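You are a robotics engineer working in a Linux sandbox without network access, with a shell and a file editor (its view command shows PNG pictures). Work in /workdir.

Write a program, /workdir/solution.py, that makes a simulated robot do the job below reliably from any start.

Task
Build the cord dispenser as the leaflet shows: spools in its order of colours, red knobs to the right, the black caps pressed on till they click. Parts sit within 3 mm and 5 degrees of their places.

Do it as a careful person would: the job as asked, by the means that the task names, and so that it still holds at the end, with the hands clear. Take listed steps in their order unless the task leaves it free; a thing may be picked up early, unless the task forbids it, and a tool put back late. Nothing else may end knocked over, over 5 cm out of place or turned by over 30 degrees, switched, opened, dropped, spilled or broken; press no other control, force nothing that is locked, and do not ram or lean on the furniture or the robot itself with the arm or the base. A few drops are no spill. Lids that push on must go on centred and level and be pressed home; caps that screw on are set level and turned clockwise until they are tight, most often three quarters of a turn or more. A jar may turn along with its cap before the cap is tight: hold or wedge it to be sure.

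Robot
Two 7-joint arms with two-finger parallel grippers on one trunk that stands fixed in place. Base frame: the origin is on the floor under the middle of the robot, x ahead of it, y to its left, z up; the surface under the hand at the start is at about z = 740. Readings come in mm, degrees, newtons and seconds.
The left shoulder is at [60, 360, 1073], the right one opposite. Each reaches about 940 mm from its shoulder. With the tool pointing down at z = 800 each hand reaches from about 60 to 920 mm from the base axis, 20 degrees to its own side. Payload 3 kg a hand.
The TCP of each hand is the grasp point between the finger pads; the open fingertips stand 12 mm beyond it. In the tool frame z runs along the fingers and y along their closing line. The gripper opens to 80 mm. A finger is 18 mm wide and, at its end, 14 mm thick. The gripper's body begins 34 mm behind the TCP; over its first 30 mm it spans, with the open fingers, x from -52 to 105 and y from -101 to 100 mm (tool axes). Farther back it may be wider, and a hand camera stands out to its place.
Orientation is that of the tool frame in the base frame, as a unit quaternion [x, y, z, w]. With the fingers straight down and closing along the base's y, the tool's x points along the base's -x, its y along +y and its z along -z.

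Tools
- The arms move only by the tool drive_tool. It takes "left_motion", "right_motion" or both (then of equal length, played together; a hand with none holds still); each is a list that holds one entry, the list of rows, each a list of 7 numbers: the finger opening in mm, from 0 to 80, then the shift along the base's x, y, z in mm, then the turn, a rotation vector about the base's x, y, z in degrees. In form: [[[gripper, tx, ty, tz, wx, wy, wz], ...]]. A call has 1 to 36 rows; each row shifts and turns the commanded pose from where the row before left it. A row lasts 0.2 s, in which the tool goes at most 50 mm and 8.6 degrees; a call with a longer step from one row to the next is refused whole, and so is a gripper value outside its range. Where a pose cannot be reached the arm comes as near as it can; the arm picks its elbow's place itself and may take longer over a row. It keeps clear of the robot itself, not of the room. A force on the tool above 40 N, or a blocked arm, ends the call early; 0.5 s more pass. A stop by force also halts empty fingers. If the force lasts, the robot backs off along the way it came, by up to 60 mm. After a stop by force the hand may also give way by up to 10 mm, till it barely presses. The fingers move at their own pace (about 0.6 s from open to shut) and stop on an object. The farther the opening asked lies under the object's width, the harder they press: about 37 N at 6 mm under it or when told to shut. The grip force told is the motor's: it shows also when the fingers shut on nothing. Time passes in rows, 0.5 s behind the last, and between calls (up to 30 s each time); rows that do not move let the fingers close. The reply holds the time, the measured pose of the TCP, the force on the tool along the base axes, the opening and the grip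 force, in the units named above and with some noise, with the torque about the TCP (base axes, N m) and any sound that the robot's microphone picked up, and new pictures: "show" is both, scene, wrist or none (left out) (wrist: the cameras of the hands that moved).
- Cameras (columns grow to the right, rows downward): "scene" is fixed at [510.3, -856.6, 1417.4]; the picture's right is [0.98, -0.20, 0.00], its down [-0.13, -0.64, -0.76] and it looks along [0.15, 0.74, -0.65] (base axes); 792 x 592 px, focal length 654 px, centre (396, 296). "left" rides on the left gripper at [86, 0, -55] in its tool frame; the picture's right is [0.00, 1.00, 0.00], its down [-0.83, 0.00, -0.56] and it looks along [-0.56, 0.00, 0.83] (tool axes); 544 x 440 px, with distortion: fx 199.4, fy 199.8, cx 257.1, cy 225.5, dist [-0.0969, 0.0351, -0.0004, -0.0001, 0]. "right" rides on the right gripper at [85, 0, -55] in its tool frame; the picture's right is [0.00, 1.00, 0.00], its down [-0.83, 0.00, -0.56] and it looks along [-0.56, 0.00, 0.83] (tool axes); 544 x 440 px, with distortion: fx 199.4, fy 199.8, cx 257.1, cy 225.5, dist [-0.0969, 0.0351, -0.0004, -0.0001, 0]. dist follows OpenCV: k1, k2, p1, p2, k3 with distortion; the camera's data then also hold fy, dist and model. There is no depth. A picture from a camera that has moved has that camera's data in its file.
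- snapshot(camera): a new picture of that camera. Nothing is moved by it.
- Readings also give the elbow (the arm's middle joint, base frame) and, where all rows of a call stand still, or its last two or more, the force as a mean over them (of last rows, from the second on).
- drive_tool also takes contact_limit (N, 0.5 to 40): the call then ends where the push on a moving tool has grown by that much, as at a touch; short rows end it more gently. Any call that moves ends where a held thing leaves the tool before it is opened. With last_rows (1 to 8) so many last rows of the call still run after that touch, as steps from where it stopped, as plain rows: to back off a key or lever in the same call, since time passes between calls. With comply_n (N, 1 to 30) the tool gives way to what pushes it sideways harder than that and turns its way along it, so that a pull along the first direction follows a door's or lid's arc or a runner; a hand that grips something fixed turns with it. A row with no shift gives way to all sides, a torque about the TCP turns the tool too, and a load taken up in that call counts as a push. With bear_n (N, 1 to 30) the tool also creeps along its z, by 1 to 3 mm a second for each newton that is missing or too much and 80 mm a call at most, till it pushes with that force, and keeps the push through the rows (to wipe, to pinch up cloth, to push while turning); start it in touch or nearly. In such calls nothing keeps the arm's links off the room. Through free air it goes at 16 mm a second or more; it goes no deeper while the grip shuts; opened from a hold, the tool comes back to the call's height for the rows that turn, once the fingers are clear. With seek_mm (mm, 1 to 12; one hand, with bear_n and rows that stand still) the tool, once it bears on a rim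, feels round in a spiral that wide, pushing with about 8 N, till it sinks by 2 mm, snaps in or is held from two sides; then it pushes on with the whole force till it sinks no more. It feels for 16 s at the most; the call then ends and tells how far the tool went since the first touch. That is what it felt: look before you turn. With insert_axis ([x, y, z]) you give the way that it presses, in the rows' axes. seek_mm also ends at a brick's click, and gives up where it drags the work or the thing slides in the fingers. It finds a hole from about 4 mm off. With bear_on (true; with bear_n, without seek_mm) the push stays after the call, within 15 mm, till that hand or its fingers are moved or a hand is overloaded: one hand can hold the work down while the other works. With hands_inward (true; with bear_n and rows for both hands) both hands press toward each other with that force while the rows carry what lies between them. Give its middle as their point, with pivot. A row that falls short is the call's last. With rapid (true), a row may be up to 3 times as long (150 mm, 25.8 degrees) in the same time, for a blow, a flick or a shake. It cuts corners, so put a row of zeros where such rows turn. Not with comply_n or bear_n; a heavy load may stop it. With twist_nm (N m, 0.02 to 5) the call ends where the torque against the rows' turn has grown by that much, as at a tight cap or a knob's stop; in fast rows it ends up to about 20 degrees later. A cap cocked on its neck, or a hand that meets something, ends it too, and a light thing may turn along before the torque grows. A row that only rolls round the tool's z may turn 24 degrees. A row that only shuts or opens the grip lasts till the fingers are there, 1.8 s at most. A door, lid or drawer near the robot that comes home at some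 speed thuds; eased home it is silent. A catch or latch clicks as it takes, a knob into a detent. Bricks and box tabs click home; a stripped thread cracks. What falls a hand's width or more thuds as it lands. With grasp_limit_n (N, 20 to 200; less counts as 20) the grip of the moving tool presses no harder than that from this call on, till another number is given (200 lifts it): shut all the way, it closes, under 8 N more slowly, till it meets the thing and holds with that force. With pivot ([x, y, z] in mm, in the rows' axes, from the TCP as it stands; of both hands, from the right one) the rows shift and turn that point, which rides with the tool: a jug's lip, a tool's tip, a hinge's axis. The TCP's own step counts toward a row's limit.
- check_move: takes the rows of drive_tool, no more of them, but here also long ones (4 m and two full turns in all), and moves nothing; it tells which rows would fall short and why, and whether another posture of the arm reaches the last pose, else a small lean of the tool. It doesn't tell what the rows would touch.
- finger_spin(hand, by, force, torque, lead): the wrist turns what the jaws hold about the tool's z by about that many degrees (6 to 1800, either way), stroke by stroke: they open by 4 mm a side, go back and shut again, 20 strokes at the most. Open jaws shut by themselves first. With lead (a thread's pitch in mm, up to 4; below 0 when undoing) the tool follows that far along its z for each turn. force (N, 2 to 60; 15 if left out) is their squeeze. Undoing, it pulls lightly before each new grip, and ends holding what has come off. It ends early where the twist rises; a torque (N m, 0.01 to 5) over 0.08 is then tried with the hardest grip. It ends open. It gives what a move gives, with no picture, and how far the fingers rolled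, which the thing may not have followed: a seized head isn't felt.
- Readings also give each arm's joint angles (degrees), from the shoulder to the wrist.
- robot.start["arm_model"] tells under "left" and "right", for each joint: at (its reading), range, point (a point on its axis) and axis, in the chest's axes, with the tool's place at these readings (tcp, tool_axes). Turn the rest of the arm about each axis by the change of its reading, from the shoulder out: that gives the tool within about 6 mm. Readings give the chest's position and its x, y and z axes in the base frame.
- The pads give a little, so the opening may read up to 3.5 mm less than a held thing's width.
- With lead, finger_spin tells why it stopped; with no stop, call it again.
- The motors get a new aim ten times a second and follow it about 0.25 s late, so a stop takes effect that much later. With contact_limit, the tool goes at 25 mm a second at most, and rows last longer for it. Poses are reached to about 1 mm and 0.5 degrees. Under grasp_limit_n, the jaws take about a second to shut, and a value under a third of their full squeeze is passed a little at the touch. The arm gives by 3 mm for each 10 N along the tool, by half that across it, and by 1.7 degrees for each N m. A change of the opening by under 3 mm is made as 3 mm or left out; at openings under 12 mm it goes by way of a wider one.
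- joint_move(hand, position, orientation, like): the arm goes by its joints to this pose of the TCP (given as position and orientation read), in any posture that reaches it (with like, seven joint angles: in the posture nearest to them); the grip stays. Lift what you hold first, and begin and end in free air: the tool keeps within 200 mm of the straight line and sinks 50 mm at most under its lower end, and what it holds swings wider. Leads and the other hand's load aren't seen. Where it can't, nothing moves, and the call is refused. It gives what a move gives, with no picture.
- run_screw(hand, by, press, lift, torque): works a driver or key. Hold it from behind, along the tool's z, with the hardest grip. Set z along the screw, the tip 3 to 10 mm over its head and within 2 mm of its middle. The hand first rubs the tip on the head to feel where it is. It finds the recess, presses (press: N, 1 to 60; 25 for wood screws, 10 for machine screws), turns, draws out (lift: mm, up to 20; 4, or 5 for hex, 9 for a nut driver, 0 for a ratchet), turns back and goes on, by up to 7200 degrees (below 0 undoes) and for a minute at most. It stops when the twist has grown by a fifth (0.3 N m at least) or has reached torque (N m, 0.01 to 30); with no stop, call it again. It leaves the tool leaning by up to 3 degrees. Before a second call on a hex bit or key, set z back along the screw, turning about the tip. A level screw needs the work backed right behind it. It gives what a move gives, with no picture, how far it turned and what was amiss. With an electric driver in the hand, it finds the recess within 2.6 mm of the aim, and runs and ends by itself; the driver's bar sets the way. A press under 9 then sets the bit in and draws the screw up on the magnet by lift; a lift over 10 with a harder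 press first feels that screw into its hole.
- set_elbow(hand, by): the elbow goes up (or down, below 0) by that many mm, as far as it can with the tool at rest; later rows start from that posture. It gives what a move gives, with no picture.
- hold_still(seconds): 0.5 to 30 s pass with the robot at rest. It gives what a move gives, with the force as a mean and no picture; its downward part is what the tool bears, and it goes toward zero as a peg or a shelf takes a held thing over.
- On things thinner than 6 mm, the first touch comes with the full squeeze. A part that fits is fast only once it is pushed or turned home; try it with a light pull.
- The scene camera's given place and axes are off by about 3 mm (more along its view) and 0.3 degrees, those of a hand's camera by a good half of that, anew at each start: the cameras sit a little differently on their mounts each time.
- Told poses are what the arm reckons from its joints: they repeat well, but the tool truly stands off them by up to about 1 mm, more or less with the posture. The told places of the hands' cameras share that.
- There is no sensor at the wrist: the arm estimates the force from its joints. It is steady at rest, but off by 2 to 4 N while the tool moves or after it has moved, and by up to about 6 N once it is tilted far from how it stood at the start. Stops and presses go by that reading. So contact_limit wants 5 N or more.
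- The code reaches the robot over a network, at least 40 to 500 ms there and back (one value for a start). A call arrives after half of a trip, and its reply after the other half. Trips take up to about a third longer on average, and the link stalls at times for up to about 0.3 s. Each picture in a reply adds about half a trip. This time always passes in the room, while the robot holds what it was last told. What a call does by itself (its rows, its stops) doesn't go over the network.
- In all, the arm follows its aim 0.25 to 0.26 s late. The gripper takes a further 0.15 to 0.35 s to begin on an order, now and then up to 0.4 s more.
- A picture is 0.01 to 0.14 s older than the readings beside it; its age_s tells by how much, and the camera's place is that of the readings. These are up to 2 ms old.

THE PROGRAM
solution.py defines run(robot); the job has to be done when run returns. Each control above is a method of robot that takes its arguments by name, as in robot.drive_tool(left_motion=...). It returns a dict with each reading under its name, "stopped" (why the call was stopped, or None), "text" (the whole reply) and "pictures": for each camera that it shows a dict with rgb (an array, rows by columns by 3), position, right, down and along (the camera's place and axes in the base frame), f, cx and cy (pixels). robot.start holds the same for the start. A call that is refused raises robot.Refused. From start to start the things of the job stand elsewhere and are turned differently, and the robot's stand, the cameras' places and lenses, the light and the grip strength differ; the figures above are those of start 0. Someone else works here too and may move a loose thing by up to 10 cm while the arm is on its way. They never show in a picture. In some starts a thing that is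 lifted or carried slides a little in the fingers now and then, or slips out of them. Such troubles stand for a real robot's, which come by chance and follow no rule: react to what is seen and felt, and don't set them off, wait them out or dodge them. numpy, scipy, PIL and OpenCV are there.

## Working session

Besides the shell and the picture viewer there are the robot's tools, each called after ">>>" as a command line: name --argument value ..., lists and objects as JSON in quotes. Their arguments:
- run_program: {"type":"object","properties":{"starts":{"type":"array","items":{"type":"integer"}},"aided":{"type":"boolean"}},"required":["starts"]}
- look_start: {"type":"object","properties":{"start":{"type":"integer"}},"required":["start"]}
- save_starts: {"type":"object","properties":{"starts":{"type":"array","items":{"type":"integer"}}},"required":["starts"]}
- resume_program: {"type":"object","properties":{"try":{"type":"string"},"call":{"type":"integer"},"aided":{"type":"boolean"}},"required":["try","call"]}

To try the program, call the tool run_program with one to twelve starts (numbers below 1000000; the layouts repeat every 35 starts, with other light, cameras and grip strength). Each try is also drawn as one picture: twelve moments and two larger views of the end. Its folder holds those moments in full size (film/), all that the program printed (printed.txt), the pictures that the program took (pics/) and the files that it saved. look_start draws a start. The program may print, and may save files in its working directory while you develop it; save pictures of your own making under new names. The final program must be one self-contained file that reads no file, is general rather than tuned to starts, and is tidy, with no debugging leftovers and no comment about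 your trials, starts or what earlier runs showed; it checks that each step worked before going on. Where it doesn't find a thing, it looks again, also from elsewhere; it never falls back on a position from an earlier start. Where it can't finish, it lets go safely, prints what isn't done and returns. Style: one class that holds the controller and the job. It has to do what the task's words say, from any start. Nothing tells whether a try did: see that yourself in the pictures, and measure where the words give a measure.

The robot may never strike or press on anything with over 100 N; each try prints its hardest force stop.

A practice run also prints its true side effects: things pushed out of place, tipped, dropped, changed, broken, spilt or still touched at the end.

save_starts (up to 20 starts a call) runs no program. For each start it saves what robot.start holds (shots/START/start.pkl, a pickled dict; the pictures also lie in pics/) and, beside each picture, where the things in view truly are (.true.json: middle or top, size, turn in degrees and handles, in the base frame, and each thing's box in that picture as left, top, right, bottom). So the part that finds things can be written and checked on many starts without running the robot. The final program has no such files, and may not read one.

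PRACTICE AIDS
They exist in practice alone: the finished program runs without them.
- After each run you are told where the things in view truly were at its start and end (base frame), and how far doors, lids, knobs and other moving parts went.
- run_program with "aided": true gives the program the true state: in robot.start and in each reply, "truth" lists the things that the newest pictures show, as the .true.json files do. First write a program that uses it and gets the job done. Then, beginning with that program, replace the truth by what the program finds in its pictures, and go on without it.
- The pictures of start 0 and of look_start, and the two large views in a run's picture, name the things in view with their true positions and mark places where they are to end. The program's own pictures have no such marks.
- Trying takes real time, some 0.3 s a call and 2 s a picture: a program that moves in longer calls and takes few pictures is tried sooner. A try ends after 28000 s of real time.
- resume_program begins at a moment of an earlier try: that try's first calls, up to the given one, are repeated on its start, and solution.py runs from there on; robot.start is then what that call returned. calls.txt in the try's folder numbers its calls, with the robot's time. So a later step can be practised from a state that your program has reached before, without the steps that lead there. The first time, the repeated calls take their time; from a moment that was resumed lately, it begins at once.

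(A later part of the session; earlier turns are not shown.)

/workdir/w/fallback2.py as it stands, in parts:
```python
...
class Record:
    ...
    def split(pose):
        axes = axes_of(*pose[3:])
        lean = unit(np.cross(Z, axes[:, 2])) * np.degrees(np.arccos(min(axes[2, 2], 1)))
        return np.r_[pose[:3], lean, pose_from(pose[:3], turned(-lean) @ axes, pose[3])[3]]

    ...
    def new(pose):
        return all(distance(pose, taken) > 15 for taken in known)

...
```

>>> run_program --starts '[1015,1016,1017,1018,1019,1020,1021,1022,1023,1024,1025,1026]'

```text
start 1015: the program ran to its end; ended at 823 s after 335 calls; force stops 0; side effects: none; picture: runs/055_start1015/film.png
truly, at the start (base frame, mm): dispenser plinth middle [749.0, -135.0, 757.0], turned -86.0 degrees; dispenser cheek middle [783.0, -372.0, 781.0], turned -87.0 degrees; dispenser cheek middle [786.0, -452.0, 781.0], turned -87.0 degrees; cherry cord spool middle [767.0, 80.0, 765.0], turned 0.0 degrees; tangerine cord spool middle [705.0, 160.0, 765.0], turned 0.0 degrees; canary cord spool middle [829.0, 80.0, 765.0], turned 0.0 degrees; fern cord spool middle [705.0, 80.0, 765.0], turned 0.0 degrees; cobalt cord spool middle [829.0, 160.0, 765.0], turned 0.0 degrees; iris cord spool middle [767.0, 160.0, 765.0], turned 0.0 degrees; spool rod middle [634.0, -419.0, 767.0], turned -177.0 degrees; spool rod middle [689.0, -417.0, 767.0], turned -177.0 degrees; rod cap middle [644.0, 160.0, 761.0], turned 180.0 degrees; rod cap middle [644.0, 80.0, 761.0], turned 180.0 degrees; spool board middle [740.0, 120.0, 749.0], turned -90.0 degrees; spool pack middle [710.0, 375.0, 759.0], turned -84.0 degrees; spool pack middle [622.0, 375.0, 759.0], turned -95.0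 degrees
truly, at the end (base frame, mm): dispenser plinth middle [649.0, -74.0, 757.0], turned -91.0 degrees; dispenser cheek middle [648.0, -149.0, 782.0], turned -91.0 degrees; dispenser cheek middle [650.0, 0.0, 782.0], turned -91.0 degrees; cherry cord spool middle [622.0, -29.0, 782.0], turned -1.0 degrees; tangerine cord spool middle [622.0, -75.0, 782.0], turned -1.0 degrees; canary cord spool middle [621.0, -120.0, 782.0], turned 179.0 degrees; fern cord spool middle [678.0, -29.0, 783.0], turned -1.0 degrees; cobalt cord spool middle [677.0, -77.0, 782.0], turned -1.0 degrees; iris cord spool middle [677.0, -121.0, 782.0], turned -1.0 degrees; spool rod middle [621.0, -78.0, 782.0], turned 179.0 degrees; spool rod middle [677.0, -78.0, 782.0], turned 179.0 degrees; rod cap middle [622.0, 15.0, 782.0], turned 0.0 degrees; rod cap middle [678.0, 15.0, 782.0], turned 0.0 degrees; spool pack middle [622.0, 469.0, 759.0], turned -86.0 degrees; spool pack middle [622.0, 375.0, 759.0], turned -95.0 degrees; calculator middle [350.0, -630.0, 810.0], turned 174.0 degrees
The cord dispenser is built.

start 1016: the program ran to its end; ended at 710 s after 280 calls; force stops 0; side effects: none; picture: runs/055_start1016/film.png
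truly, at the start (base frame, mm): dispenser plinth middle [747.0, -83.0, 757.0], turned -109.0 degrees; dispenser cheek middle [784.0, -321.0, 781.0], turned -91.0 degrees; dispenser cheek middle [782.0, -400.0, 781.0], turned -91.0 degrees; cherry cord spool middle [767.0, 130.0, 765.0], turned 0.0 degrees; tangerine cord spool middle [705.0, 210.0, 765.0], turned 0.0 degrees; canary cord spool middle [829.0, 130.0, 765.0], turned 0.0 degrees; fern cord spool middle [705.0, 130.0, 765.0], turned 0.0 degrees; cobalt cord spool middle [829.0, 210.0, 765.0], turned 0.0 degrees; iris cord spool middle [767.0, 210.0, 765.0], turned 0.0 degrees; spool rod middle [632.0, -358.0, 767.0], turned 179.0 degrees; spool rod middle [687.0, -359.0, 767.0], turned 179.0 degrees; rod cap middle [644.0, 210.0, 761.0], turned 180.0 degrees; rod cap middle [644.0, 130.0, 761.0], turned 180.0 degrees; spool board middle [740.0, 170.0, 749.0], turned -90.0 degrees; spool pack middle [622.0, 425.0, 759.0], turned -95.0 degrees; rod board middle [728.0, -359.0, 753.0], turned -91.0 degrees
truly, at the end (base frame, mm): dispenser plinth middle [686.0, -27.0, 757.0], turned -92.0 degrees; dispenser cheek middle [683.0, -102.0, 782.0], turned -92.0 degrees; dispenser cheek middle [688.0, 47.0, 782.0], turned -92.0 degrees; cherry cord spool middle [660.0, 19.0, 782.0], turned -2.0 degrees; tangerine cord spool middle [658.0, -27.0, 782.0], turned -2.0 degrees; canary cord spool middle [656.0, -73.0, 782.0], turned -2.0 degrees; fern cord spool middle [716.0, 17.0, 782.0], turned -2.0 degrees; cobalt cord spool middle [714.0, -28.0, 782.0], turned -2.0 degrees; iris cord spool middle [713.0, -75.0, 782.0], turned -2.0 degrees; spool rod middle [658.0, -30.0, 782.0], turned 178.0 degrees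; spool rod middle [713.0, -31.0, 782.0], turned 178.0 degrees; rod cap middle [716.0, 61.0, 782.0], turned -2.0 degrees; rod cap middle [660.0, 63.0, 782.0], turned -2.0 degrees; spool pack middle [622.0, 425.0, 759.0], turned -95.0 degrees; calculator middle [350.0, -580.0, 810.0], turned 174.0 degrees; spool pack middle [622.0, 519.0, 759.0], turned -86.0 degrees
The cord dispenser is built.

start 1017: the program ran to its end; ended at 851 s after 316 calls; force stops 1, the hardest at 42 N; side effects: none; picture: runs/055_start1017/film.png
truly, at the start (base frame, mm): dispenser plinth middle [798.0, -148.0, 757.0], turned -112.0 degrees; dispenser cheek middle [846.0, -371.0, 781.0], turned -90.0 degrees; dispenser cheek middle [845.0, -451.0, 781.0], turned -90.0 degrees; cherry cord spool middle [817.0, 80.0, 765.0], turned 0.0 degrees; tangerine cord spool middle [755.0, 160.0, 765.0], turned 0.0 degrees; canary cord spool middle [879.0, 80.0, 765.0], turned 0.0 degrees; fern cord spool middle [755.0, 80.0, 765.0], turned 0.0 degrees; cobalt cord spool middle [879.0, 160.0, 765.0], turned 0.0 degrees; iris cord spool middle [817.0, 160.0, 765.0], turned 0.0 degrees; spool rod middle [695.0, -412.0, 767.0], turned 180.0 degrees; spool rod middle [750.0, -412.0, 767.0], turned 180.0 degrees; rod cap middle [694.0, 160.0, 761.0], turned 180.0 degrees; rod cap middle [694.0, 80.0, 761.0], turned 180.0 degrees; spool pack middle [672.0, 469.0, 759.0], turned -86.0 degrees; calculator middle [400.0, -630.0, 810.0], turned 174.0 degrees; spool pack middle [672.0, 375.0, 759.0], turned -95.0 degrees
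truly, at the end (base frame, mm): dispenser plinth middle [664.0, -73.0, 757.0], turned -91.0 degrees; dispenser cheek middle [663.0, -147.0, 782.0], turned -91.0 degrees; dispenser cheek middle [665.0, 2.0, 782.0], turned -91.0 degrees; cherry cord spool middle [636.0, -27.0, 783.0], turned -1.0 degrees; tangerine cord spool middle [636.0, -73.0, 782.0], turned -1.0 degrees; canary cord spool middle [635.0, -119.0, 782.0], turned -1.0 degrees; fern cord spool middle [693.0, -27.0, 782.0], turned -1.0 degrees; cobalt cord spool middle [692.0, -74.0, 782.0], turned -1.0 degrees; iris cord spool middle [691.0, -120.0, 782.0], turned -1.0 degrees; spool rod middle [636.0, -76.0, 782.0], turned 179.0 degrees; spool rod middle [692.0, -77.0, 782.0], turned 179.0 degrees; rod cap middle [693.0, 16.0, 782.0], turned 179.0 degrees; rod cap middle [637.0, 17.0, 782.0], turned -1.0 degrees; calculator middle [400.0, -630.0, 810.0], turned 174.0 degrees; rubber stamp middle [430.0, -750.0, 839.0], turned -172.0 degrees; spool pack middle [760.0, 375.0, 759.0], turned -84.0 degrees
The cord dispenser is built.

start 1018: the program ran to its end; ended at 871 s after 317 calls; force stops 0; side effects: none; picture: runs/055_start1018/film.png
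truly, at the start (base frame, mm): dispenser plinth middle [731.0, -216.0, 757.0], turned -86.0 degrees; dispenser cheek middle [797.0, -486.0, 781.0], turned -100.0 degrees; dispenser cheek middle [783.0, -564.0, 781.0], turned -100.0 degrees; cherry cord spool middle [767.0, -20.0, 765.0], turned 0.0 degrees; tangerine cord spool middle [705.0, 60.0, 765.0], turned 0.0 degrees; canary cord spool middle [829.0, -20.0, 765.0], turned 0.0 degrees; fern cord spool middle [705.0, -20.0, 765.0], turned 0.0 degrees; cobalt cord spool middle [829.0, 60.0, 765.0], turned 0.0 degrees; iris cord spool middle [767.0, 60.0, 765.0], turned 0.0 degrees; spool rod middle [642.0, -499.0, 767.0], turned 170.0 degrees; spool rod middle [696.0, -509.0, 767.0], turned 170.0 degrees; rod cap middle [644.0, 60.0, 761.0], turned 180.0 degrees; rod cap middle [644.0, -20.0, 761.0], turned 180.0 degrees; spool board middle [740.0, 20.0, 749.0], turned -90.0 degrees; spool pack middle [622.0, 275.0, 759.0], turned -95.0 degrees; spool pack middle [710.0, 275.0, 759.0], turned -84.0 degrees
truly, at the end (base frame, mm): dispenser plinth middle [610.0, -172.0, 757.0], turned -91.0 degrees; dispenser cheek middle [609.0, -247.0, 782.0], turned -91.0 degrees; dispenser cheek middle [611.0, -98.0, 782.0], turned -91.0 degrees; cherry cord spool middle [583.0, -127.0, 782.0], turned 180.0 degrees; tangerine cord spool middle [582.0, -173.0, 782.0], turned -1.0 degrees; canary cord spool middle [582.0, -219.0, 782.0], turned -1.0 degrees; fern cord spool middle [639.0, -128.0, 782.0], turned -1.0 degrees; cobalt cord spool middle [639.0, -173.0, 782.0], turned -1.0 degrees; iris cord spool middle [638.0, -219.0, 782.0], turned -2.0 degrees; spool rod middle [582.0, -176.0, 782.0], turned -1.0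 degrees; spool rod middle [638.0, -176.0, 782.0], turned 179.0 degrees; rod cap middle [639.0, -83.0, 782.0], turned -1.0 degrees; rod cap middle [583.0, -83.0, 782.0], turned -1.0 degrees; spool pack middle [622.0, 369.0, 759.0], turned -86.0 degrees; spool pack middle [622.0, 275.0, 759.0], turned -95.0 degrees; spool pack middle [710.0, 369.0, 759.0], turned -92.0 degrees
The cord dispenser is built.

start 1019: the program ran to its end; ended at 771 s after 299 calls; force stops 0; side effects: none; picture: runs/055_start1019/film.png
truly, at the start (base frame, mm): dispenser plinth middle [787.0, -120.0, 757.0], turned -87.0 degrees; dispenser cheek middle [832.0, -356.0, 781.0], turned -86.0 degrees; dispenser cheek middle [837.0, -436.0, 781.0], turned -86.0 degrees; cherry cord spool middle [817.0, 80.0, 765.0], turned 0.0 degrees; tangerine cord spool middle [755.0, 160.0, 765.0], turned 0.0 degrees; canary cord spool middle [879.0, 80.0, 765.0], turned 0.0 degrees; fern cord spool middle [755.0, 80.0, 765.0], turned 0.0 degrees; cobalt cord spool middle [879.0, 160.0, 765.0], turned 0.0 degrees; iris cord spool middle [817.0, 160.0, 765.0], turned 0.0 degrees; spool rod middle [685.0, -406.0, 767.0], turned -176.0 degrees; spool rod middle [739.0, -403.0, 767.0], turned -176.0 degrees; rod cap middle [694.0, 160.0, 761.0], turned 180.0 degrees; rod cap middle [694.0, 80.0, 761.0], turned 180.0 degrees; spool pack middle [672.0, 375.0, 759.0], turned -95.0 degrees; spool pack middle [760.0, 375.0, 759.0], turned -84.0 degrees; spool board middle [790.0, 120.0, 749.0], turned -90.0 degrees
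truly, at the end (base frame, mm): dispenser plinth middle [661.0, -73.0, 757.0], turned -90.0 degrees; dispenser cheek middle [661.0, -148.0, 782.0], turned -90.0 degrees; dispenser cheek middle [660.0, 2.0, 782.0], turned -90.0 degrees; cherry cord spool middle [633.0, -28.0, 783.0], turned 0.0 degrees; tangerine cord spool middle [633.0, -74.0, 782.0], turned 0.0 degrees; canary cord spool middle [633.0, -119.0, 782.0], turned 0.0 degrees; fern cord spool middle [689.0, -27.0, 782.0], turned 0.0 degrees; cobalt cord spool middle [689.0, -74.0, 782.0], turned 0.0 degrees; iris cord spool middle [689.0, -119.0, 782.0], turned 0.0 degrees; spool rod middle [633.0, -77.0, 782.0], turned -180.0 degrees; spool rod middle [689.0, -77.0, 782.0], turned -180.0 degrees; rod cap middle [688.0, 16.0, 782.0], turned -180.0 degrees; rod cap middle [633.0, 16.0, 782.0], turned -180.0 degrees; calculator middle [400.0, -630.0, 810.0], turned 174.0 degrees; rubber stamp middle [430.0, -750.0, 839.0], turned -172.0 degrees; spool pack middle [760.0, 375.0, 759.0], turned -84.0 degrees
The cord dispenser is built.

start 1020: the program ran to its end; ended at 779 s after 289 calls; force stops 0; side effects: none; picture: runs/055_start1020/film.png
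truly, at the start (base frame, mm): dispenser plinth middle [713.0, -107.0, 757.0], turned -86.0 degrees; dispenser cheek middle [797.0, -319.0, 781.0], turned -93.0 degrees; dispenser cheek middle [792.0, -399.0, 781.0], turned -93.0 degrees; cherry cord spool middle [767.0, 130.0, 765.0], turned 0.0 degrees; tangerine cord spool middle [705.0, 210.0, 765.0], turned 0.0 degrees; canary cord spool middle [829.0, 130.0, 765.0], turned 0.0 degrees; fern cord spool middle [705.0, 130.0, 765.0], turned 0.0 degrees; cobalt cord spool middle [829.0, 210.0, 765.0], turned 0.0 degrees; iris cord spool middle [767.0, 210.0, 765.0], turned 0.0 degrees; spool rod middle [644.0, -351.0, 767.0], turned 177.0 degrees; spool rod middle [699.0, -355.0, 767.0], turned 177.0 degrees; rod cap middle [644.0, 210.0, 761.0], turned 180.0 degrees; rod cap middle [644.0, 130.0, 761.0], turned 180.0 degrees; rod board middle [740.0, -356.0, 753.0], turned -93.0 degrees; spool board middle [740.0, 170.0, 749.0], turned -90.0 degrees; spool pack middle [622.0, 425.0, 759.0], turned -95.0 degrees
truly, at the end (base frame, mm): dispenser plinth middle [659.0, -56.0, 757.0], turned -90.0 degrees; dispenser cheek middle [659.0, -130.0, 782.0], turned -90.0 degrees; dispenser cheek middle [659.0, 19.0, 782.0], turned -90.0 degrees; cherry cord spool middle [632.0, -10.0, 783.0], turned 0.0 degrees; tangerine cord spool middle [632.0, -57.0, 782.0], turned 0.0 degrees; canary cord spool middle [631.0, -102.0, 782.0], turned 0.0 degrees; fern cord spool middle [688.0, -10.0, 783.0], turned 0.0 degrees; cobalt cord spool middle [688.0, -57.0, 783.0], turned 0.0 degrees; iris cord spool middle [687.0, -102.0, 782.0], turned 0.0 degrees; spool rod middle [631.0, -59.0, 782.0], turned 180.0 degrees; spool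 rod middle [687.0, -59.0, 782.0], turned 180.0 degrees; rod cap middle [632.0, 34.0, 782.0], turned 0.0 degrees; rod cap middle [688.0, 34.0, 782.0], turned 180.0 degrees; spool pack middle [622.0, 425.0, 759.0], turned -95.0 degrees; calculator middle [350.0, -580.0, 810.0], turned 174.0 degrees; rubber stamp middle [380.0, -700.0, 839.0], turned -172.0 degrees
The cord dispenser is built.

start 1021: the program ran to its end; ended at 816 s after 323 calls; force stops 0; side effects: none; picture: runs/055_start1021/film.png
truly, at the start (base frame, mm): dispenser plinth middle [749.0, -82.0, 757.0], turned -89.0 degrees; dispenser cheek middle [786.0, -319.0, 781.0], turned -90.0 degrees; dispenser cheek middle [786.0, -399.0, 781.0], turned -90.0 degrees; cherry cord spool middle [767.0, 130.0, 765.0], turned 0.0 degrees; tangerine cord spool middle [705.0, 210.0, 765.0], turned 0.0 degrees; canary cord spool middle [829.0, 130.0, 765.0], turned 0.0 degrees; fern cord spool middle [705.0, 130.0, 765.0], turned 0.0 degrees; cobalt cord spool middle [829.0, 210.0, 765.0], turned 0.0 degrees; iris cord spool middle [767.0, 210.0, 765.0], turned 0.0 degrees; spool rod middle [636.0, -360.0, 767.0], turned 180.0 degrees; spool rod middle [691.0, -360.0, 767.0], turned 180.0 degrees; rod cap middle [644.0, 210.0, 761.0], turned 180.0 degrees; rod cap middle [644.0, 130.0, 761.0], turned 180.0 degrees; spool board middle [740.0, 170.0, 749.0], turned -90.0 degrees; spool pack middle [622.0, 425.0, 759.0], turned -95.0 degrees; spool pack middle [710.0, 425.0, 759.0], turned -84.0 degrees
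truly, at the end (base frame, mm): dispenser plinth middle [683.0, -26.0, 757.0], turned -91.0 degrees; dispenser cheek middle [681.0, -100.0, 782.0], turned -91.0 degrees; dispenser cheek middle [684.0, 49.0, 782.0], turned -91.0 degrees; cherry cord spool middle [655.0, 20.0, 783.0], turned -1.0 degrees; tangerine cord spool middle [655.0, -27.0, 782.0], turned -1.0 degrees; canary cord spool middle [654.0, -72.0, 782.0], turned -3.0 degrees; fern cord spool middle [712.0, 19.0, 782.0], turned -1.0 degrees; cobalt cord spool middle [711.0, -27.0, 782.0], turned -1.0 degrees; iris cord spool middle [710.0, -73.0, 782.0], turned -1.0 degrees; spool rod middle [654.0, -29.0, 782.0], turned 179.0 degrees; spool rod middle [710.0, -30.0, 782.0], turned 179.0 degrees; rod cap middle [712.0, 63.0, 782.0], turned 179.0 degrees; rod cap middle [656.0, 64.0, 782.0], turned -1.0 degrees; spool pack middle [622.0, 425.0, 759.0], turned -95.0 degrees; calculator middle [350.0, -580.0, 810.0], turned 174.0 degrees; rubber stamp middle [380.0, -700.0, 839.0], turned -172.0 degrees
The cord dispenser is built.

start 1022: the program ran to its end; ended at 923 s after 333 calls; force stops 0; side effects: none; picture: runs/055_start1022/film.png
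truly, at the start (base frame, mm): dispenser plinth middle [775.0, -63.0, 757.0], turned -96.0 degrees; dispenser cheek middle [848.0, -322.0, 781.0], turned -93.0 degrees; dispenser cheek middle [844.0, -402.0, 781.0], turned -93.0 degrees; cherry cord spool middle [817.0, 130.0, 765.0], turned 0.0 degrees; tangerine cord spool middle [755.0, 210.0, 765.0], turned 0.0 degrees; canary cord spool middle [879.0, 130.0, 765.0], turned 0.0 degrees; fern cord spool middle [755.0, 130.0, 765.0], turned 0.0 degrees; cobalt cord spool middle [879.0, 210.0, 765.0], turned 0.0 degrees; iris cord spool middle [817.0, 210.0, 765.0], turned 0.0 degrees; spool rod middle [695.0, -356.0, 767.0], turned 177.0 degrees; spool rod middle [750.0, -358.0, 767.0], turned 177.0 degrees; rod cap middle [694.0, 210.0, 761.0], turned 180.0 degrees; rod cap middle [694.0, 130.0, 761.0], turned 180.0 degrees; rod board middle [791.0, -359.0, 753.0], turned -93.0 degrees; spool pack middle [672.0, 425.0, 759.0], turned -95.0 degrees; spool pack middle [760.0, 425.0, 759.0], turned -84.0 degrees
truly, at the end (base frame, mm): dispenser plinth middle [687.0, -20.0, 757.0], turned -91.0 degrees; dispenser cheek middle [685.0, -94.0, 782.0], turned -91.0 degrees; dispenser cheek middle [687.0, 55.0, 782.0], turned -91.0 degrees; cherry cord spool middle [660.0, 26.0, 782.0], turned -1.0 degrees; tangerine cord spool middle [659.0, -20.0, 783.0], turned -1.0 degrees; canary cord spool middle [658.0, -66.0, 782.0], turned -1.0 degrees; fern cord spool middle [716.0, 25.0, 782.0], turned -1.0 degrees; cobalt cord spool middle [714.0, -21.0, 783.0], turned -1.0 degrees; iris cord spool middle [714.0, -67.0, 782.0], turned -1.0 degrees; spool rod middle [658.0, -23.0, 782.0], turned -1.0 degrees; spool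 rod middle [714.0, -24.0, 782.0], turned 179.0 degrees; rod cap middle [715.0, 69.0, 782.0], turned -1.0 degrees; rod cap middle [660.0, 70.0, 782.0], turned -1.0 degrees; calculator middle [400.0, -580.0, 810.0], turned 174.0 degrees; rubber stamp middle [430.0, -700.0, 839.0], turned -172.0 degrees; mat middle [760.0, 472.0, 742.0], turned -90.0 degrees
The cord dispenser is built.

start 1023: the program ran to its end; ended at 868 s after 309 calls; force stops 0; side effects: none; picture: runs/055_start1023/film.png
truly, at the start (base frame, mm): dispenser plinth middle [773.0, -81.0, 757.0], turned -105.0 degrees; dispenser cheek middle [814.0, -307.0, 781.0], turned -77.0 degrees; dispenser cheek middle [831.0, -385.0, 781.0], turned -77.0 degrees; cherry cord spool middle [817.0, 130.0, 765.0], turned 0.0 degrees; tangerine cord spool middle [755.0, 210.0, 765.0], turned 0.0 degrees; canary cord spool middle [879.0, 130.0, 765.0], turned 0.0 degrees; fern cord spool middle [755.0, 130.0, 765.0], turned 0.0 degrees; cobalt cord spool middle [879.0, 210.0, 765.0], turned 0.0 degrees; iris cord spool middle [817.0, 210.0, 765.0], turned 0.0 degrees; spool rod middle [676.0, -380.0, 767.0], turned -167.0 degrees; spool rod middle [730.0, -368.0, 767.0], turned -167.0 degrees; rod cap middle [694.0, 210.0, 761.0], turned 180.0 degrees; rod cap middle [694.0, 130.0, 761.0], turned 180.0 degrees; spool pack middle [672.0, 425.0, 759.0], turned -95.0 degrees; spool board middle [790.0, 170.0, 749.0], turned -90.0 degrees; spool pack middle [760.0, 425.0, 759.0], turned -84.0 degrees
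truly, at the end (base frame, mm): dispenser plinth middle [686.0, -27.0, 757.0], turned -91.0 degrees; dispenser cheek middle [685.0, -102.0, 782.0], turned -91.0 degrees; dispenser cheek middle [687.0, 47.0, 782.0], turned -91.0 degrees; cherry cord spool middle [659.0, 19.0, 783.0], turned -1.0 degrees; tangerine cord spool middle [658.0, -28.0, 782.0], turned -1.0 degrees; canary cord spool middle [657.0, -73.0, 782.0], turned 0.0 degrees; fern cord spool middle [715.0, 19.0, 782.0], turned 1.0 degrees; cobalt cord spool middle [714.0, -29.0, 782.0], turned -1.0 degrees; iris cord spool middle [714.0, -74.0, 782.0], turned -1.0 degrees; spool rod middle [658.0, -30.0, 782.0], turned 179.0 degrees; spool rod middle [714.0, -31.0, 782.0], turned 179.0 degrees; rod cap middle [659.0, 63.0, 782.0], turned -1.0 degrees; rod cap middle [715.0, 62.0, 782.0], turned 0.0 degrees; calculator middle [400.0, -580.0, 810.0], turned 174.0 degrees; rubber stamp middle [430.0, -700.0, 839.0], turned -172.0 degrees; mat middle [760.0, 472.0, 742.0], turned -90.0 degrees
The cord dispenser is built.

start 1024: the program ran to its end; ended at 781 s after 291 calls; force stops 0; side effects: none; picture: runs/055_start1024/film.png
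truly, at the start (base frame, mm): dispenser plinth middle [756.0, -63.0, 757.0], turned -98.0 degrees; dispenser cheek middle [834.0, -325.0, 781.0], turned -88.0 degrees; dispenser cheek middle [837.0, -405.0, 781.0], turned -88.0 degrees; cherry cord spool middle [817.0, 130.0, 765.0], turned 0.0 degrees; tangerine cord spool middle [755.0, 210.0, 765.0], turned 0.0 degrees; canary cord spool middle [879.0, 130.0, 765.0], turned 0.0 degrees; fern cord spool middle [755.0, 130.0, 765.0], turned 0.0 degrees; cobalt cord spool middle [879.0, 210.0, 765.0], turned 0.0 degrees; iris cord spool middle [817.0, 210.0, 765.0], turned 0.0 degrees; spool rod middle [685.0, -372.0, 767.0], turned -178.0 degrees; spool rod middle [740.0, -370.0, 767.0], turned -178.0 degrees; rod cap middle [694.0, 210.0, 761.0], turned 180.0 degrees; rod cap middle [694.0, 130.0, 761.0], turned 180.0 degrees; spool pack middle [672.0, 425.0, 759.0], turned -95.0 degrees; spool board middle [790.0, 170.0, 749.0], turned -90.0 degrees; spool pack middle [760.0, 425.0, 759.0], turned -84.0 degrees
truly, at the end (base frame, mm): dispenser plinth middle [687.0, -21.0, 757.0], turned -91.0 degrees; dispenser cheek middle [686.0, -96.0, 782.0], turned -91.0 degrees; dispenser cheek middle [688.0, 53.0, 782.0], turned -91.0 degrees; cherry cord spool middle [660.0, 23.0, 783.0], turned 0.0 degrees; tangerine cord spool middle [659.0, -22.0, 782.0], turned 0.0 degrees; canary cord spool middle [659.0, -67.0, 782.0], turned -1.0 degrees; fern cord spool middle [716.0, 24.0, 783.0], turned -1.0 degrees; cobalt cord spool middle [714.0, -22.0, 783.0], turned -1.0 degrees; iris cord spool middle [715.0, -68.0, 782.0], turned -1.0 degrees; spool rod middle [659.0, -25.0, 782.0], turned 179.0 degrees; spool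 rod middle [715.0, -25.0, 782.0], turned 179.0 degrees; rod cap middle [660.0, 68.0, 782.0], turned -1.0 degrees; rod cap middle [716.0, 68.0, 782.0], turned 0.0 degrees; calculator middle [400.0, -580.0, 810.0], turned 174.0 degrees; rubber stamp middle [430.0, -700.0, 839.0], turned -172.0 degrees; mat middle [760.0, 472.0, 742.0], turned -90.0 degrees
The cord dispenser is built.

start 1025: the program ran to its end; ended at 724 s after 275 calls; force stops 0; side effects: none; picture: runs/055_start1025/film.png
truly, at the start (base frame, mm): dispenser plinth middle [743.0, -101.0, 757.0], turned -98.0 degrees; dispenser cheek middle [800.0, -326.0, 781.0], turned -95.0 degrees; dispenser cheek middle [793.0, -406.0, 781.0], turned -95.0 degrees; cherry cord spool middle [767.0, 130.0, 765.0], turned 0.0 degrees; tangerine cord spool middle [705.0, 210.0, 765.0], turned 0.0 degrees; canary cord spool middle [829.0, 130.0, 765.0], turned 0.0 degrees; fern cord spool middle [705.0, 130.0, 765.0], turned 0.0 degrees; cobalt cord spool middle [829.0, 210.0, 765.0], turned 0.0 degrees; iris cord spool middle [767.0, 210.0, 765.0], turned 0.0 degrees; spool rod middle [647.0, -354.0, 767.0], turned 175.0 degrees; spool rod middle [701.0, -359.0, 767.0], turned 175.0 degrees; rod cap middle [644.0, 210.0, 761.0], turned 180.0 degrees; rod cap middle [644.0, 130.0, 761.0], turned 180.0 degrees; spool board middle [740.0, 170.0, 749.0], turned -90.0 degrees; spool pack middle [622.0, 425.0, 759.0], turned -95.0 degrees; rod board middle [742.0, -361.0, 753.0], turned -95.0 degrees
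truly, at the end (base frame, mm): dispenser plinth middle [668.0, -50.0, 757.0], turned -90.0 degrees; dispenser cheek middle [667.0, -125.0, 782.0], turned -91.0 degrees; dispenser cheek middle [668.0, 24.0, 782.0], turned -91.0 degrees; cherry cord spool middle [641.0, -4.0, 782.0], turned 1.0 degrees; tangerine cord spool middle [640.0, -51.0, 783.0], turned -1.0 degrees; canary cord spool middle [639.0, -96.0, 783.0], turned 0.0 degrees; fern cord spool middle [697.0, -4.0, 782.0], turned 0.0 degrees; cobalt cord spool middle [695.0, -50.0, 783.0], turned -1.0 degrees; iris cord spool middle [696.0, -97.0, 782.0], turned -2.0 degrees; spool rod middle [640.0, -55.0, 782.0], turned 180.0 degrees; spool rod middle [696.0, -54.0, 782.0], turned 180.0 degrees; rod cap middle [640.0, 38.0, 782.0], turned 178.0 degrees; rod cap middle [696.0, 39.0, 782.0], turned 179.0 degrees; spool pack middle [622.0, 425.0, 759.0], turned -95.0 degrees; calculator middle [350.0, -580.0, 810.0], turned 174.0 degrees; spool pack middle [622.0, 519.0, 759.0], turned -86.0 degrees
The cord dispenser is built.

start 1026: the program ran to its end; ended at 753 s after 295 calls; force stops 1, the hardest at 41 N; side effects: none; picture: runs/055_start1026/film.png
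truly, at the start (base frame, mm): dispenser plinth middle [761.0, -147.0, 757.0], turned -112.0 degrees; dispenser cheek middle [837.0, -378.0, 781.0], turned -92.0 degrees; dispenser cheek middle [834.0, -458.0, 781.0], turned -92.0 degrees; cherry cord spool middle [817.0, 80.0, 765.0], turned 0.0 degrees; tangerine cord spool middle [755.0, 160.0, 765.0], turned 0.0 degrees; canary cord spool middle [879.0, 80.0, 765.0], turned 0.0 degrees; fern cord spool middle [755.0, 80.0, 765.0], turned 0.0 degrees; cobalt cord spool middle [879.0, 160.0, 765.0], turned 0.0 degrees; iris cord spool middle [817.0, 160.0, 765.0], turned 0.0 degrees; spool rod middle [685.0, -412.0, 767.0], turned 178.0 degrees; spool rod middle [740.0, -414.0, 767.0], turned 178.0 degrees; rod cap middle [694.0, 160.0, 761.0], turned 180.0 degrees; rod cap middle [694.0, 80.0, 761.0], turned 180.0 degrees; spool pack middle [672.0, 375.0, 759.0], turned -95.0 degrees; rod board middle [780.0, -415.0, 753.0], turned -92.0 degrees; spool board middle [790.0, 120.0, 749.0], turned -90.0 degrees
truly, at the end (base frame, mm): dispenser plinth middle [665.0, -74.0, 757.0], turned -91.0 degrees; dispenser cheek middle [664.0, -149.0, 782.0], turned -91.0 degrees; dispenser cheek middle [666.0, 0.0, 782.0], turned -91.0 degrees; cherry cord spool middle [637.0, -28.0, 782.0], turned 179.0 degrees; tangerine cord spool middle [636.0, -75.0, 782.0], turned 179.0 degrees; canary cord spool middle [635.0, -120.0, 782.0], turned -1.0 degrees; fern cord spool middle [694.0, -29.0, 782.0], turned -1.0 degrees; cobalt cord spool middle [693.0, -74.0, 782.0], turned -1.0 degrees; iris cord spool middle [692.0, -121.0, 782.0], turned -1.0 degrees; spool rod middle [637.0, -77.0, 782.0], turned 179.0 degrees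; spool rod middle [693.0, -79.0, 782.0], turned 179.0 degrees; rod cap middle [694.0, 14.0, 782.0], turned 179.0 degrees; rod cap middle [638.0, 16.0, 782.0], turned -1.0 degrees; calculator middle [400.0, -630.0, 810.0], turned 174.0 degrees; rubber stamp middle [430.0, -750.0, 839.0], turned -172.0 degrees; spool pack middle [760.0, 375.0, 759.0], turned -84.0 degrees
The cord dispenser is built.
```

```bash
cd /workdir; ls runs/055_start1015 runs/055_start1015/film; cat runs/055_start1015/printed.txt; head -5 runs/055_start1015/calls.txt; grep -il "truly" -r runs/055_start1015 | head
```

```text
runs/055_start1015:
calls.txt
film
film.png
pics
printed.txt
solution.py

runs/055_start1015/film:
00_0s.png
01_42s.png
02_66s.png
03_110s.png
04_139s.png
05_195s.png
06_248s.png
07_354s.png
08_437s.png
09_601s.png
10_706s.png
11_823s.png
The cord dispenser is built.
1 2.4 s drive_tool
2 4.2 s drive_tool
3 7.0 s drive_tool
4 19.2 s drive_tool
5 23.4 s drive_tool
```

View /workdir/runs/055_start1015/film.png

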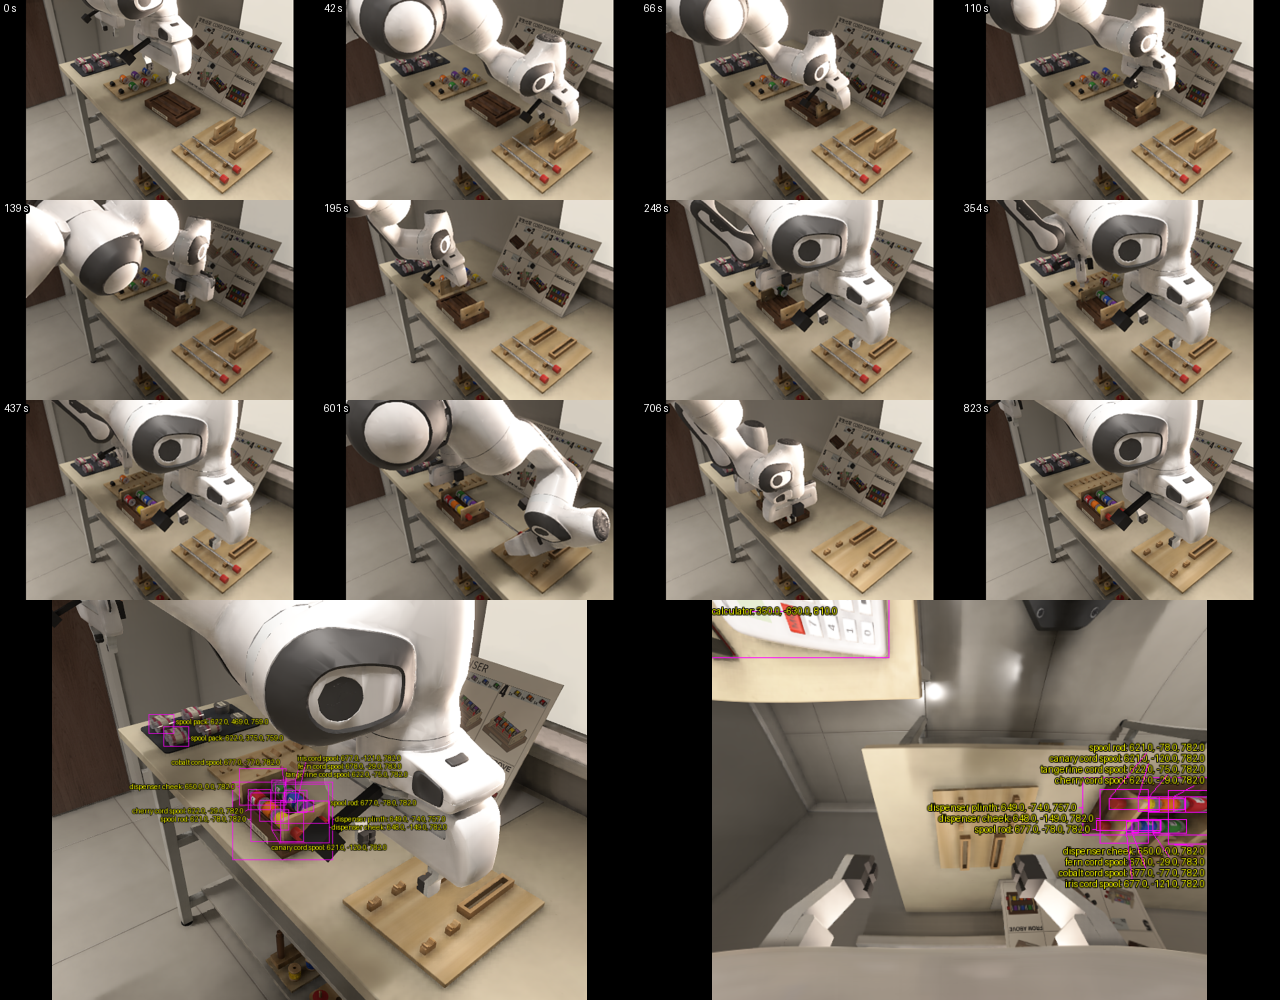

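```bash
cd /workdir/w; cat > ends.py <<'EOF'
import numpy as np,sys
np.set_printoptions(precision=1,suppress=True,linewidth=200)
# plinth x y turn | cheekR cheekL cherry tangerine canary fern cobalt iris rodF rodB capF capB (x y z)
NOM=np.array([(74.4,0),(-74.4,0),(-45.7,-28),(0,-28),(45.7,-28),(-45.7,28),(0,28),(45.7,28),(3.8,-28),(3.8,28),(-89,-28),(-89,28)])
N='cheekR cheekL red orange yellow green blue purple rodF rodB capF capB'.split()
def check(name,text):
    v=np.array(text.split(),float); p,t,q=v[:2],v[2],v[3:].reshape(12,3)
    best=None
    for dt in np.linspace(-.5,.5,11):
      for dx in np.linspace(-.5,.5,5):
        for dy in np.linspace(-.5,.5,5):
          a=np.radians(t+dt); R=np.array([[np.cos(a),-np.sin(a)],[np.sin(a),np.cos(a)]])
          e=(q[:,:2]-p-(dx,dy))@R-NOM; c=(e[:2]**2).sum()+(e[:,1]**2).sum()
          if best is None or c<best[0]: best=c,e
    e=np.c_[best[1],q[:,2]-782.2]; n=np.linalg.norm(e,axis=1); k=n.argmax()
    print(name,'worst %.1f'%n[k],N[k],e[k],'| middle spools',e[[3,6],0])
for l in open(sys.argv[1]):
    name,text=l.split(':'); check(name,text)
EOF
cat > e055.txt <<'EOF'
1015: 649 -74 -91 648 -149 782 650 0 782 622 -29 782 622 -75 782 621 -120 782 678 -29 783 677 -77 782 677 -121 782 621 -78 782 677 -78 782 622 15 782 678 15 782
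1016: 686 -27 -92 683 -102 782 688 47 782 660 19 782 658 -27 782 656 -73 782 716 17 782 714 -28 782 713 -75 782 658 -30 782 713 -31 782 660 63 782 716 61 782
1017: 664 -73 -91 663 -147 782 665 2 782 636 -27 783 636 -73 782 635 -119 782 693 -27 782 692 -74 782 691 -120 782 636 -76 782 692 -77 782 637 17 782 693 16 782
1018: 610 -172 -91 609 -247 782 611 -98 782 583 -127 782 582 -173 782 582 -219 782 639 -128 782 639 -173 782 638 -219 782 582 -176 782 638 -176 782 583 -83 782 639 -83 782
1019: 661 -73 -90 661 -148 782 660 2 782 633 -28 783 633 -74 782 633 -119 782 689 -27 782 689 -74 782 689 -119 782 633 -77 782 689 -77 782 633 16 782 688 16 782
1020: 659 -56 -90 659 -130 782 659 19 782 632 -10 783 632 -57 782 631 -102 782 688 -10 783 688 -57 783 687 -102 782 631 -59 782 687 -59 782 632 34 782 688 34 782
1021: 683 -26 -91 681 -100 782 684 49 782 655 20 783 655 -27 782 654 -72 782 712 19 782 711 -27 782 710 -73 782 654 -29 782 710 -30 782 656 64 782 712 63 782
1022: 687 -20 -91 685 -94 782 687 55 782 660 26 782 659 -20 783 658 -66 782 716 25 782 714 -21 783 714 -67 782 658 -23 782 714 -24 782 660 70 782 715 69 782
1023: 686 -27 -91 685 -102 782 687 47 782 659 19 783 658 -28 782 657 -73 782 715 19 782 714 -29 782 714 -74 782 658 -30 782 714 -31 782 659 63 782 715 62 782
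1024: 687 -21 -91 686 -96 782 688 53 782 660 23 783 659 -22 782 659 -67 782 716 24 783 714 -22 783 715 -68 782 659 -25 782 715 -25 782 660 68 782 716 68 782
1025: 668 -50 -90 667 -125 782 668 24 782 641 -4 782 640 -51 783 639 -96 783 697 -4 782 695 -50 783 696 -97 782 640 -55 782 696 -54 782 640 38 782 696 39 782
1026: 665 -74 -91 664 -149 782 666 0 782 637 -28 782 636 -75 782 635 -120 782 694 -29 782 693 -74 782 692 -121 782 637 -77 782 693 -79 782 638 16 782 694 14 782
EOF
python3 ends.py e055.txt
cd /workdir; python3 - <<'EOF'
from PIL import Image, ImageDraw
import glob,os
ims=[]
for d in sorted(glob.glob('runs/055_start*')):
    p=sorted(glob.glob(d+'/pics/*left.png'))[-1]
    im=Image.open(p).convert('RGB'); w,h=im.size
    im=im.crop((w//2-130,h//2-130,w//2+130,h//2+70)).resize((390,300),Image.LANCZOS); ImageDraw.Draw(im).text((4,4),d[-4:],fill='yellow'); ims.append(im)
M=Image.new('RGB',(390*4,900))
for i,im in enumerate(ims): M.paste(im,(i%4*390,i//4*300))
M.save('w/m055.png')
EOF
```

```text
1015 worst 2.2 blue [ 2.2 -0.2 -0.2] | middle spools [0.8 2.2]
1016 worst 1.3 rodB [-1.2 -0.7 -0.2] | middle spools [ 0.4 -0.4]
1017 worst 1.5 purple [ 1.4 -0.3 -0.2] | middle spools [0.9 1.1]
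1018 worst 1.1 yellow [ 1.1  0.2 -0.2] | middle spools [0.8 0.2]
1019 worst 1.1 blue [ 1.1  0.2 -0.2] | middle spools [0.9 1.1]
1020 worst 1.7 blue [1.4 0.5 0.8] | middle spools [1.6 1.4]
1021 worst 2.1 orange [ 2.   0.5 -0.2] | middle spools [2. 1.]
1022 worst 1.5 blue [ 1.1 -0.5  0.8] | middle spools [0.9 1.1]
1023 worst 1.3 green [-1.2  0.3 -0.2] | middle spools [0.9 1.1]
1024 worst 1.8 red [1.5 0.5 0.8] | middle spools [0.8 0.2]
1025 worst 1.4 green [-1.   0.9 -0.2] | middle spools [ 0.7 -0.7]
1026 worst 1.2 orange [ 1.  -0.7 -0.2] | middle spools [ 1.  -0.9]
```

View /workdir/w/m055.png

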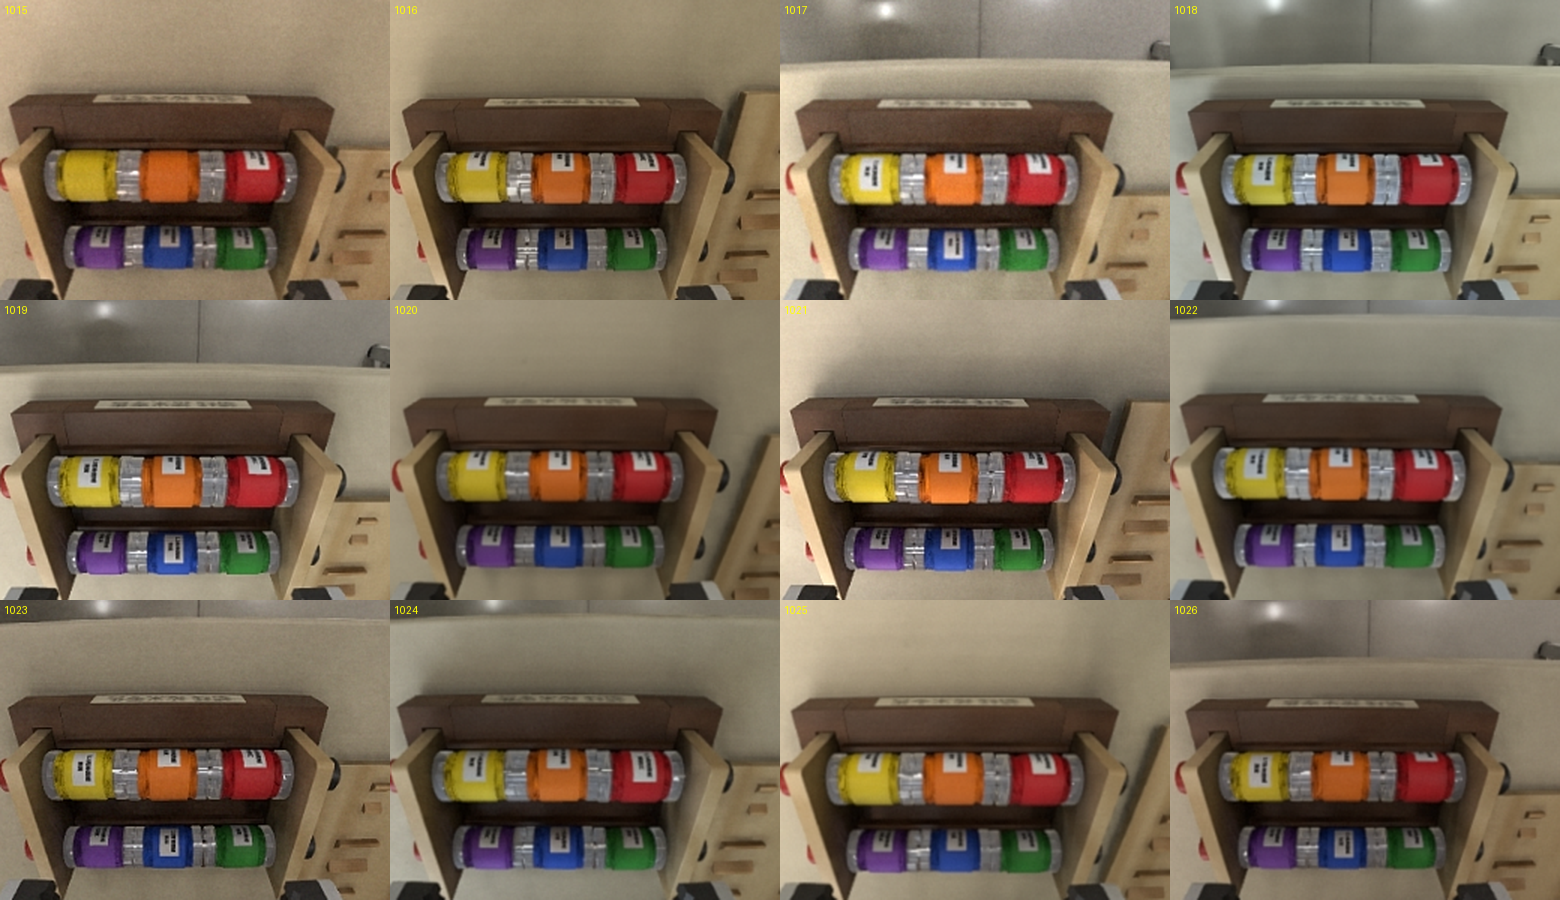

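```bash
cd /workdir; for d in runs/055_start*; do echo "$d $(wc -l < $d/calls.txt) calls $(ls $d/pics/*.png | wc -l) pics; other text: $(grep -v 'drive_tool$' $d/calls.txt | head -5 | tr '\n' '|')"; done; cat runs/055_start1015/pics/$(ls runs/055_start1015/pics | grep json | tail -1) | head -c 700; echo; for d in runs/054_start*; do echo "$d $(wc -l < $d/calls.txt) calls $(ls $d/pics/*.png | wc -l) pics $(grep -c SETBACK $d/trace.txt)"; done
```

```text
runs/055_start1015 335 calls 112 pics; other text: 
runs/055_start1016 280 calls 99 pics; other text: 
runs/055_start1017 316 calls 110 pics; other text: 
runs/055_start1018 317 calls 104 pics; other text: 
runs/055_start1019 299 calls 94 pics; other text: 
runs/055_start1020 289 calls 97 pics; other text: 
runs/055_start1021 323 calls 107 pics; other text: 
runs/055_start1022 333 calls 110 pics; other text: 
runs/055_start1023 309 calls 94 pics; other text: 
runs/055_start1024 291 calls 98 pics; other text: 
runs/055_start1025 275 calls 97 pics; other text: 
runs/055_start1026 295 calls 94 pics; other text: 
{"position": [534.0, -73.0, 931.3], "right": [0.0048, 1.0, -0.0013], "down": [0.8241, -0.0032, 0.5663], "along": [0.5663, -0.0037, -0.8241], "f": 199.4, "cx": 257.1, "cy": 225.5, "fy": 199.8, "dist": [-0.0969, 0.0351, -0.0004, -0.0001, 0], "model": "radial", "age_s": 0.033}
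runs/054_start84 289 calls 105 pics 0
runs/054_start85 277 calls 100 pics 0
runs/054_start86 365 calls 118 pics 2
runs/054_start87 283 calls 100 pics 0
runs/054_start88 284 calls 100 pics 0
runs/054_start89 309 calls 101 pics 0
runs/054_start90 307 calls 104 pics 0
runs/054_start91 288 calls 102 pics 0
runs/054_start92 314 calls 97 pics 0
runs/054_start93 293 calls 100 pics 0
runs/054_start94 283 calls 95 pics 0
runs/054_start95 340 calls 110 pics 2
```

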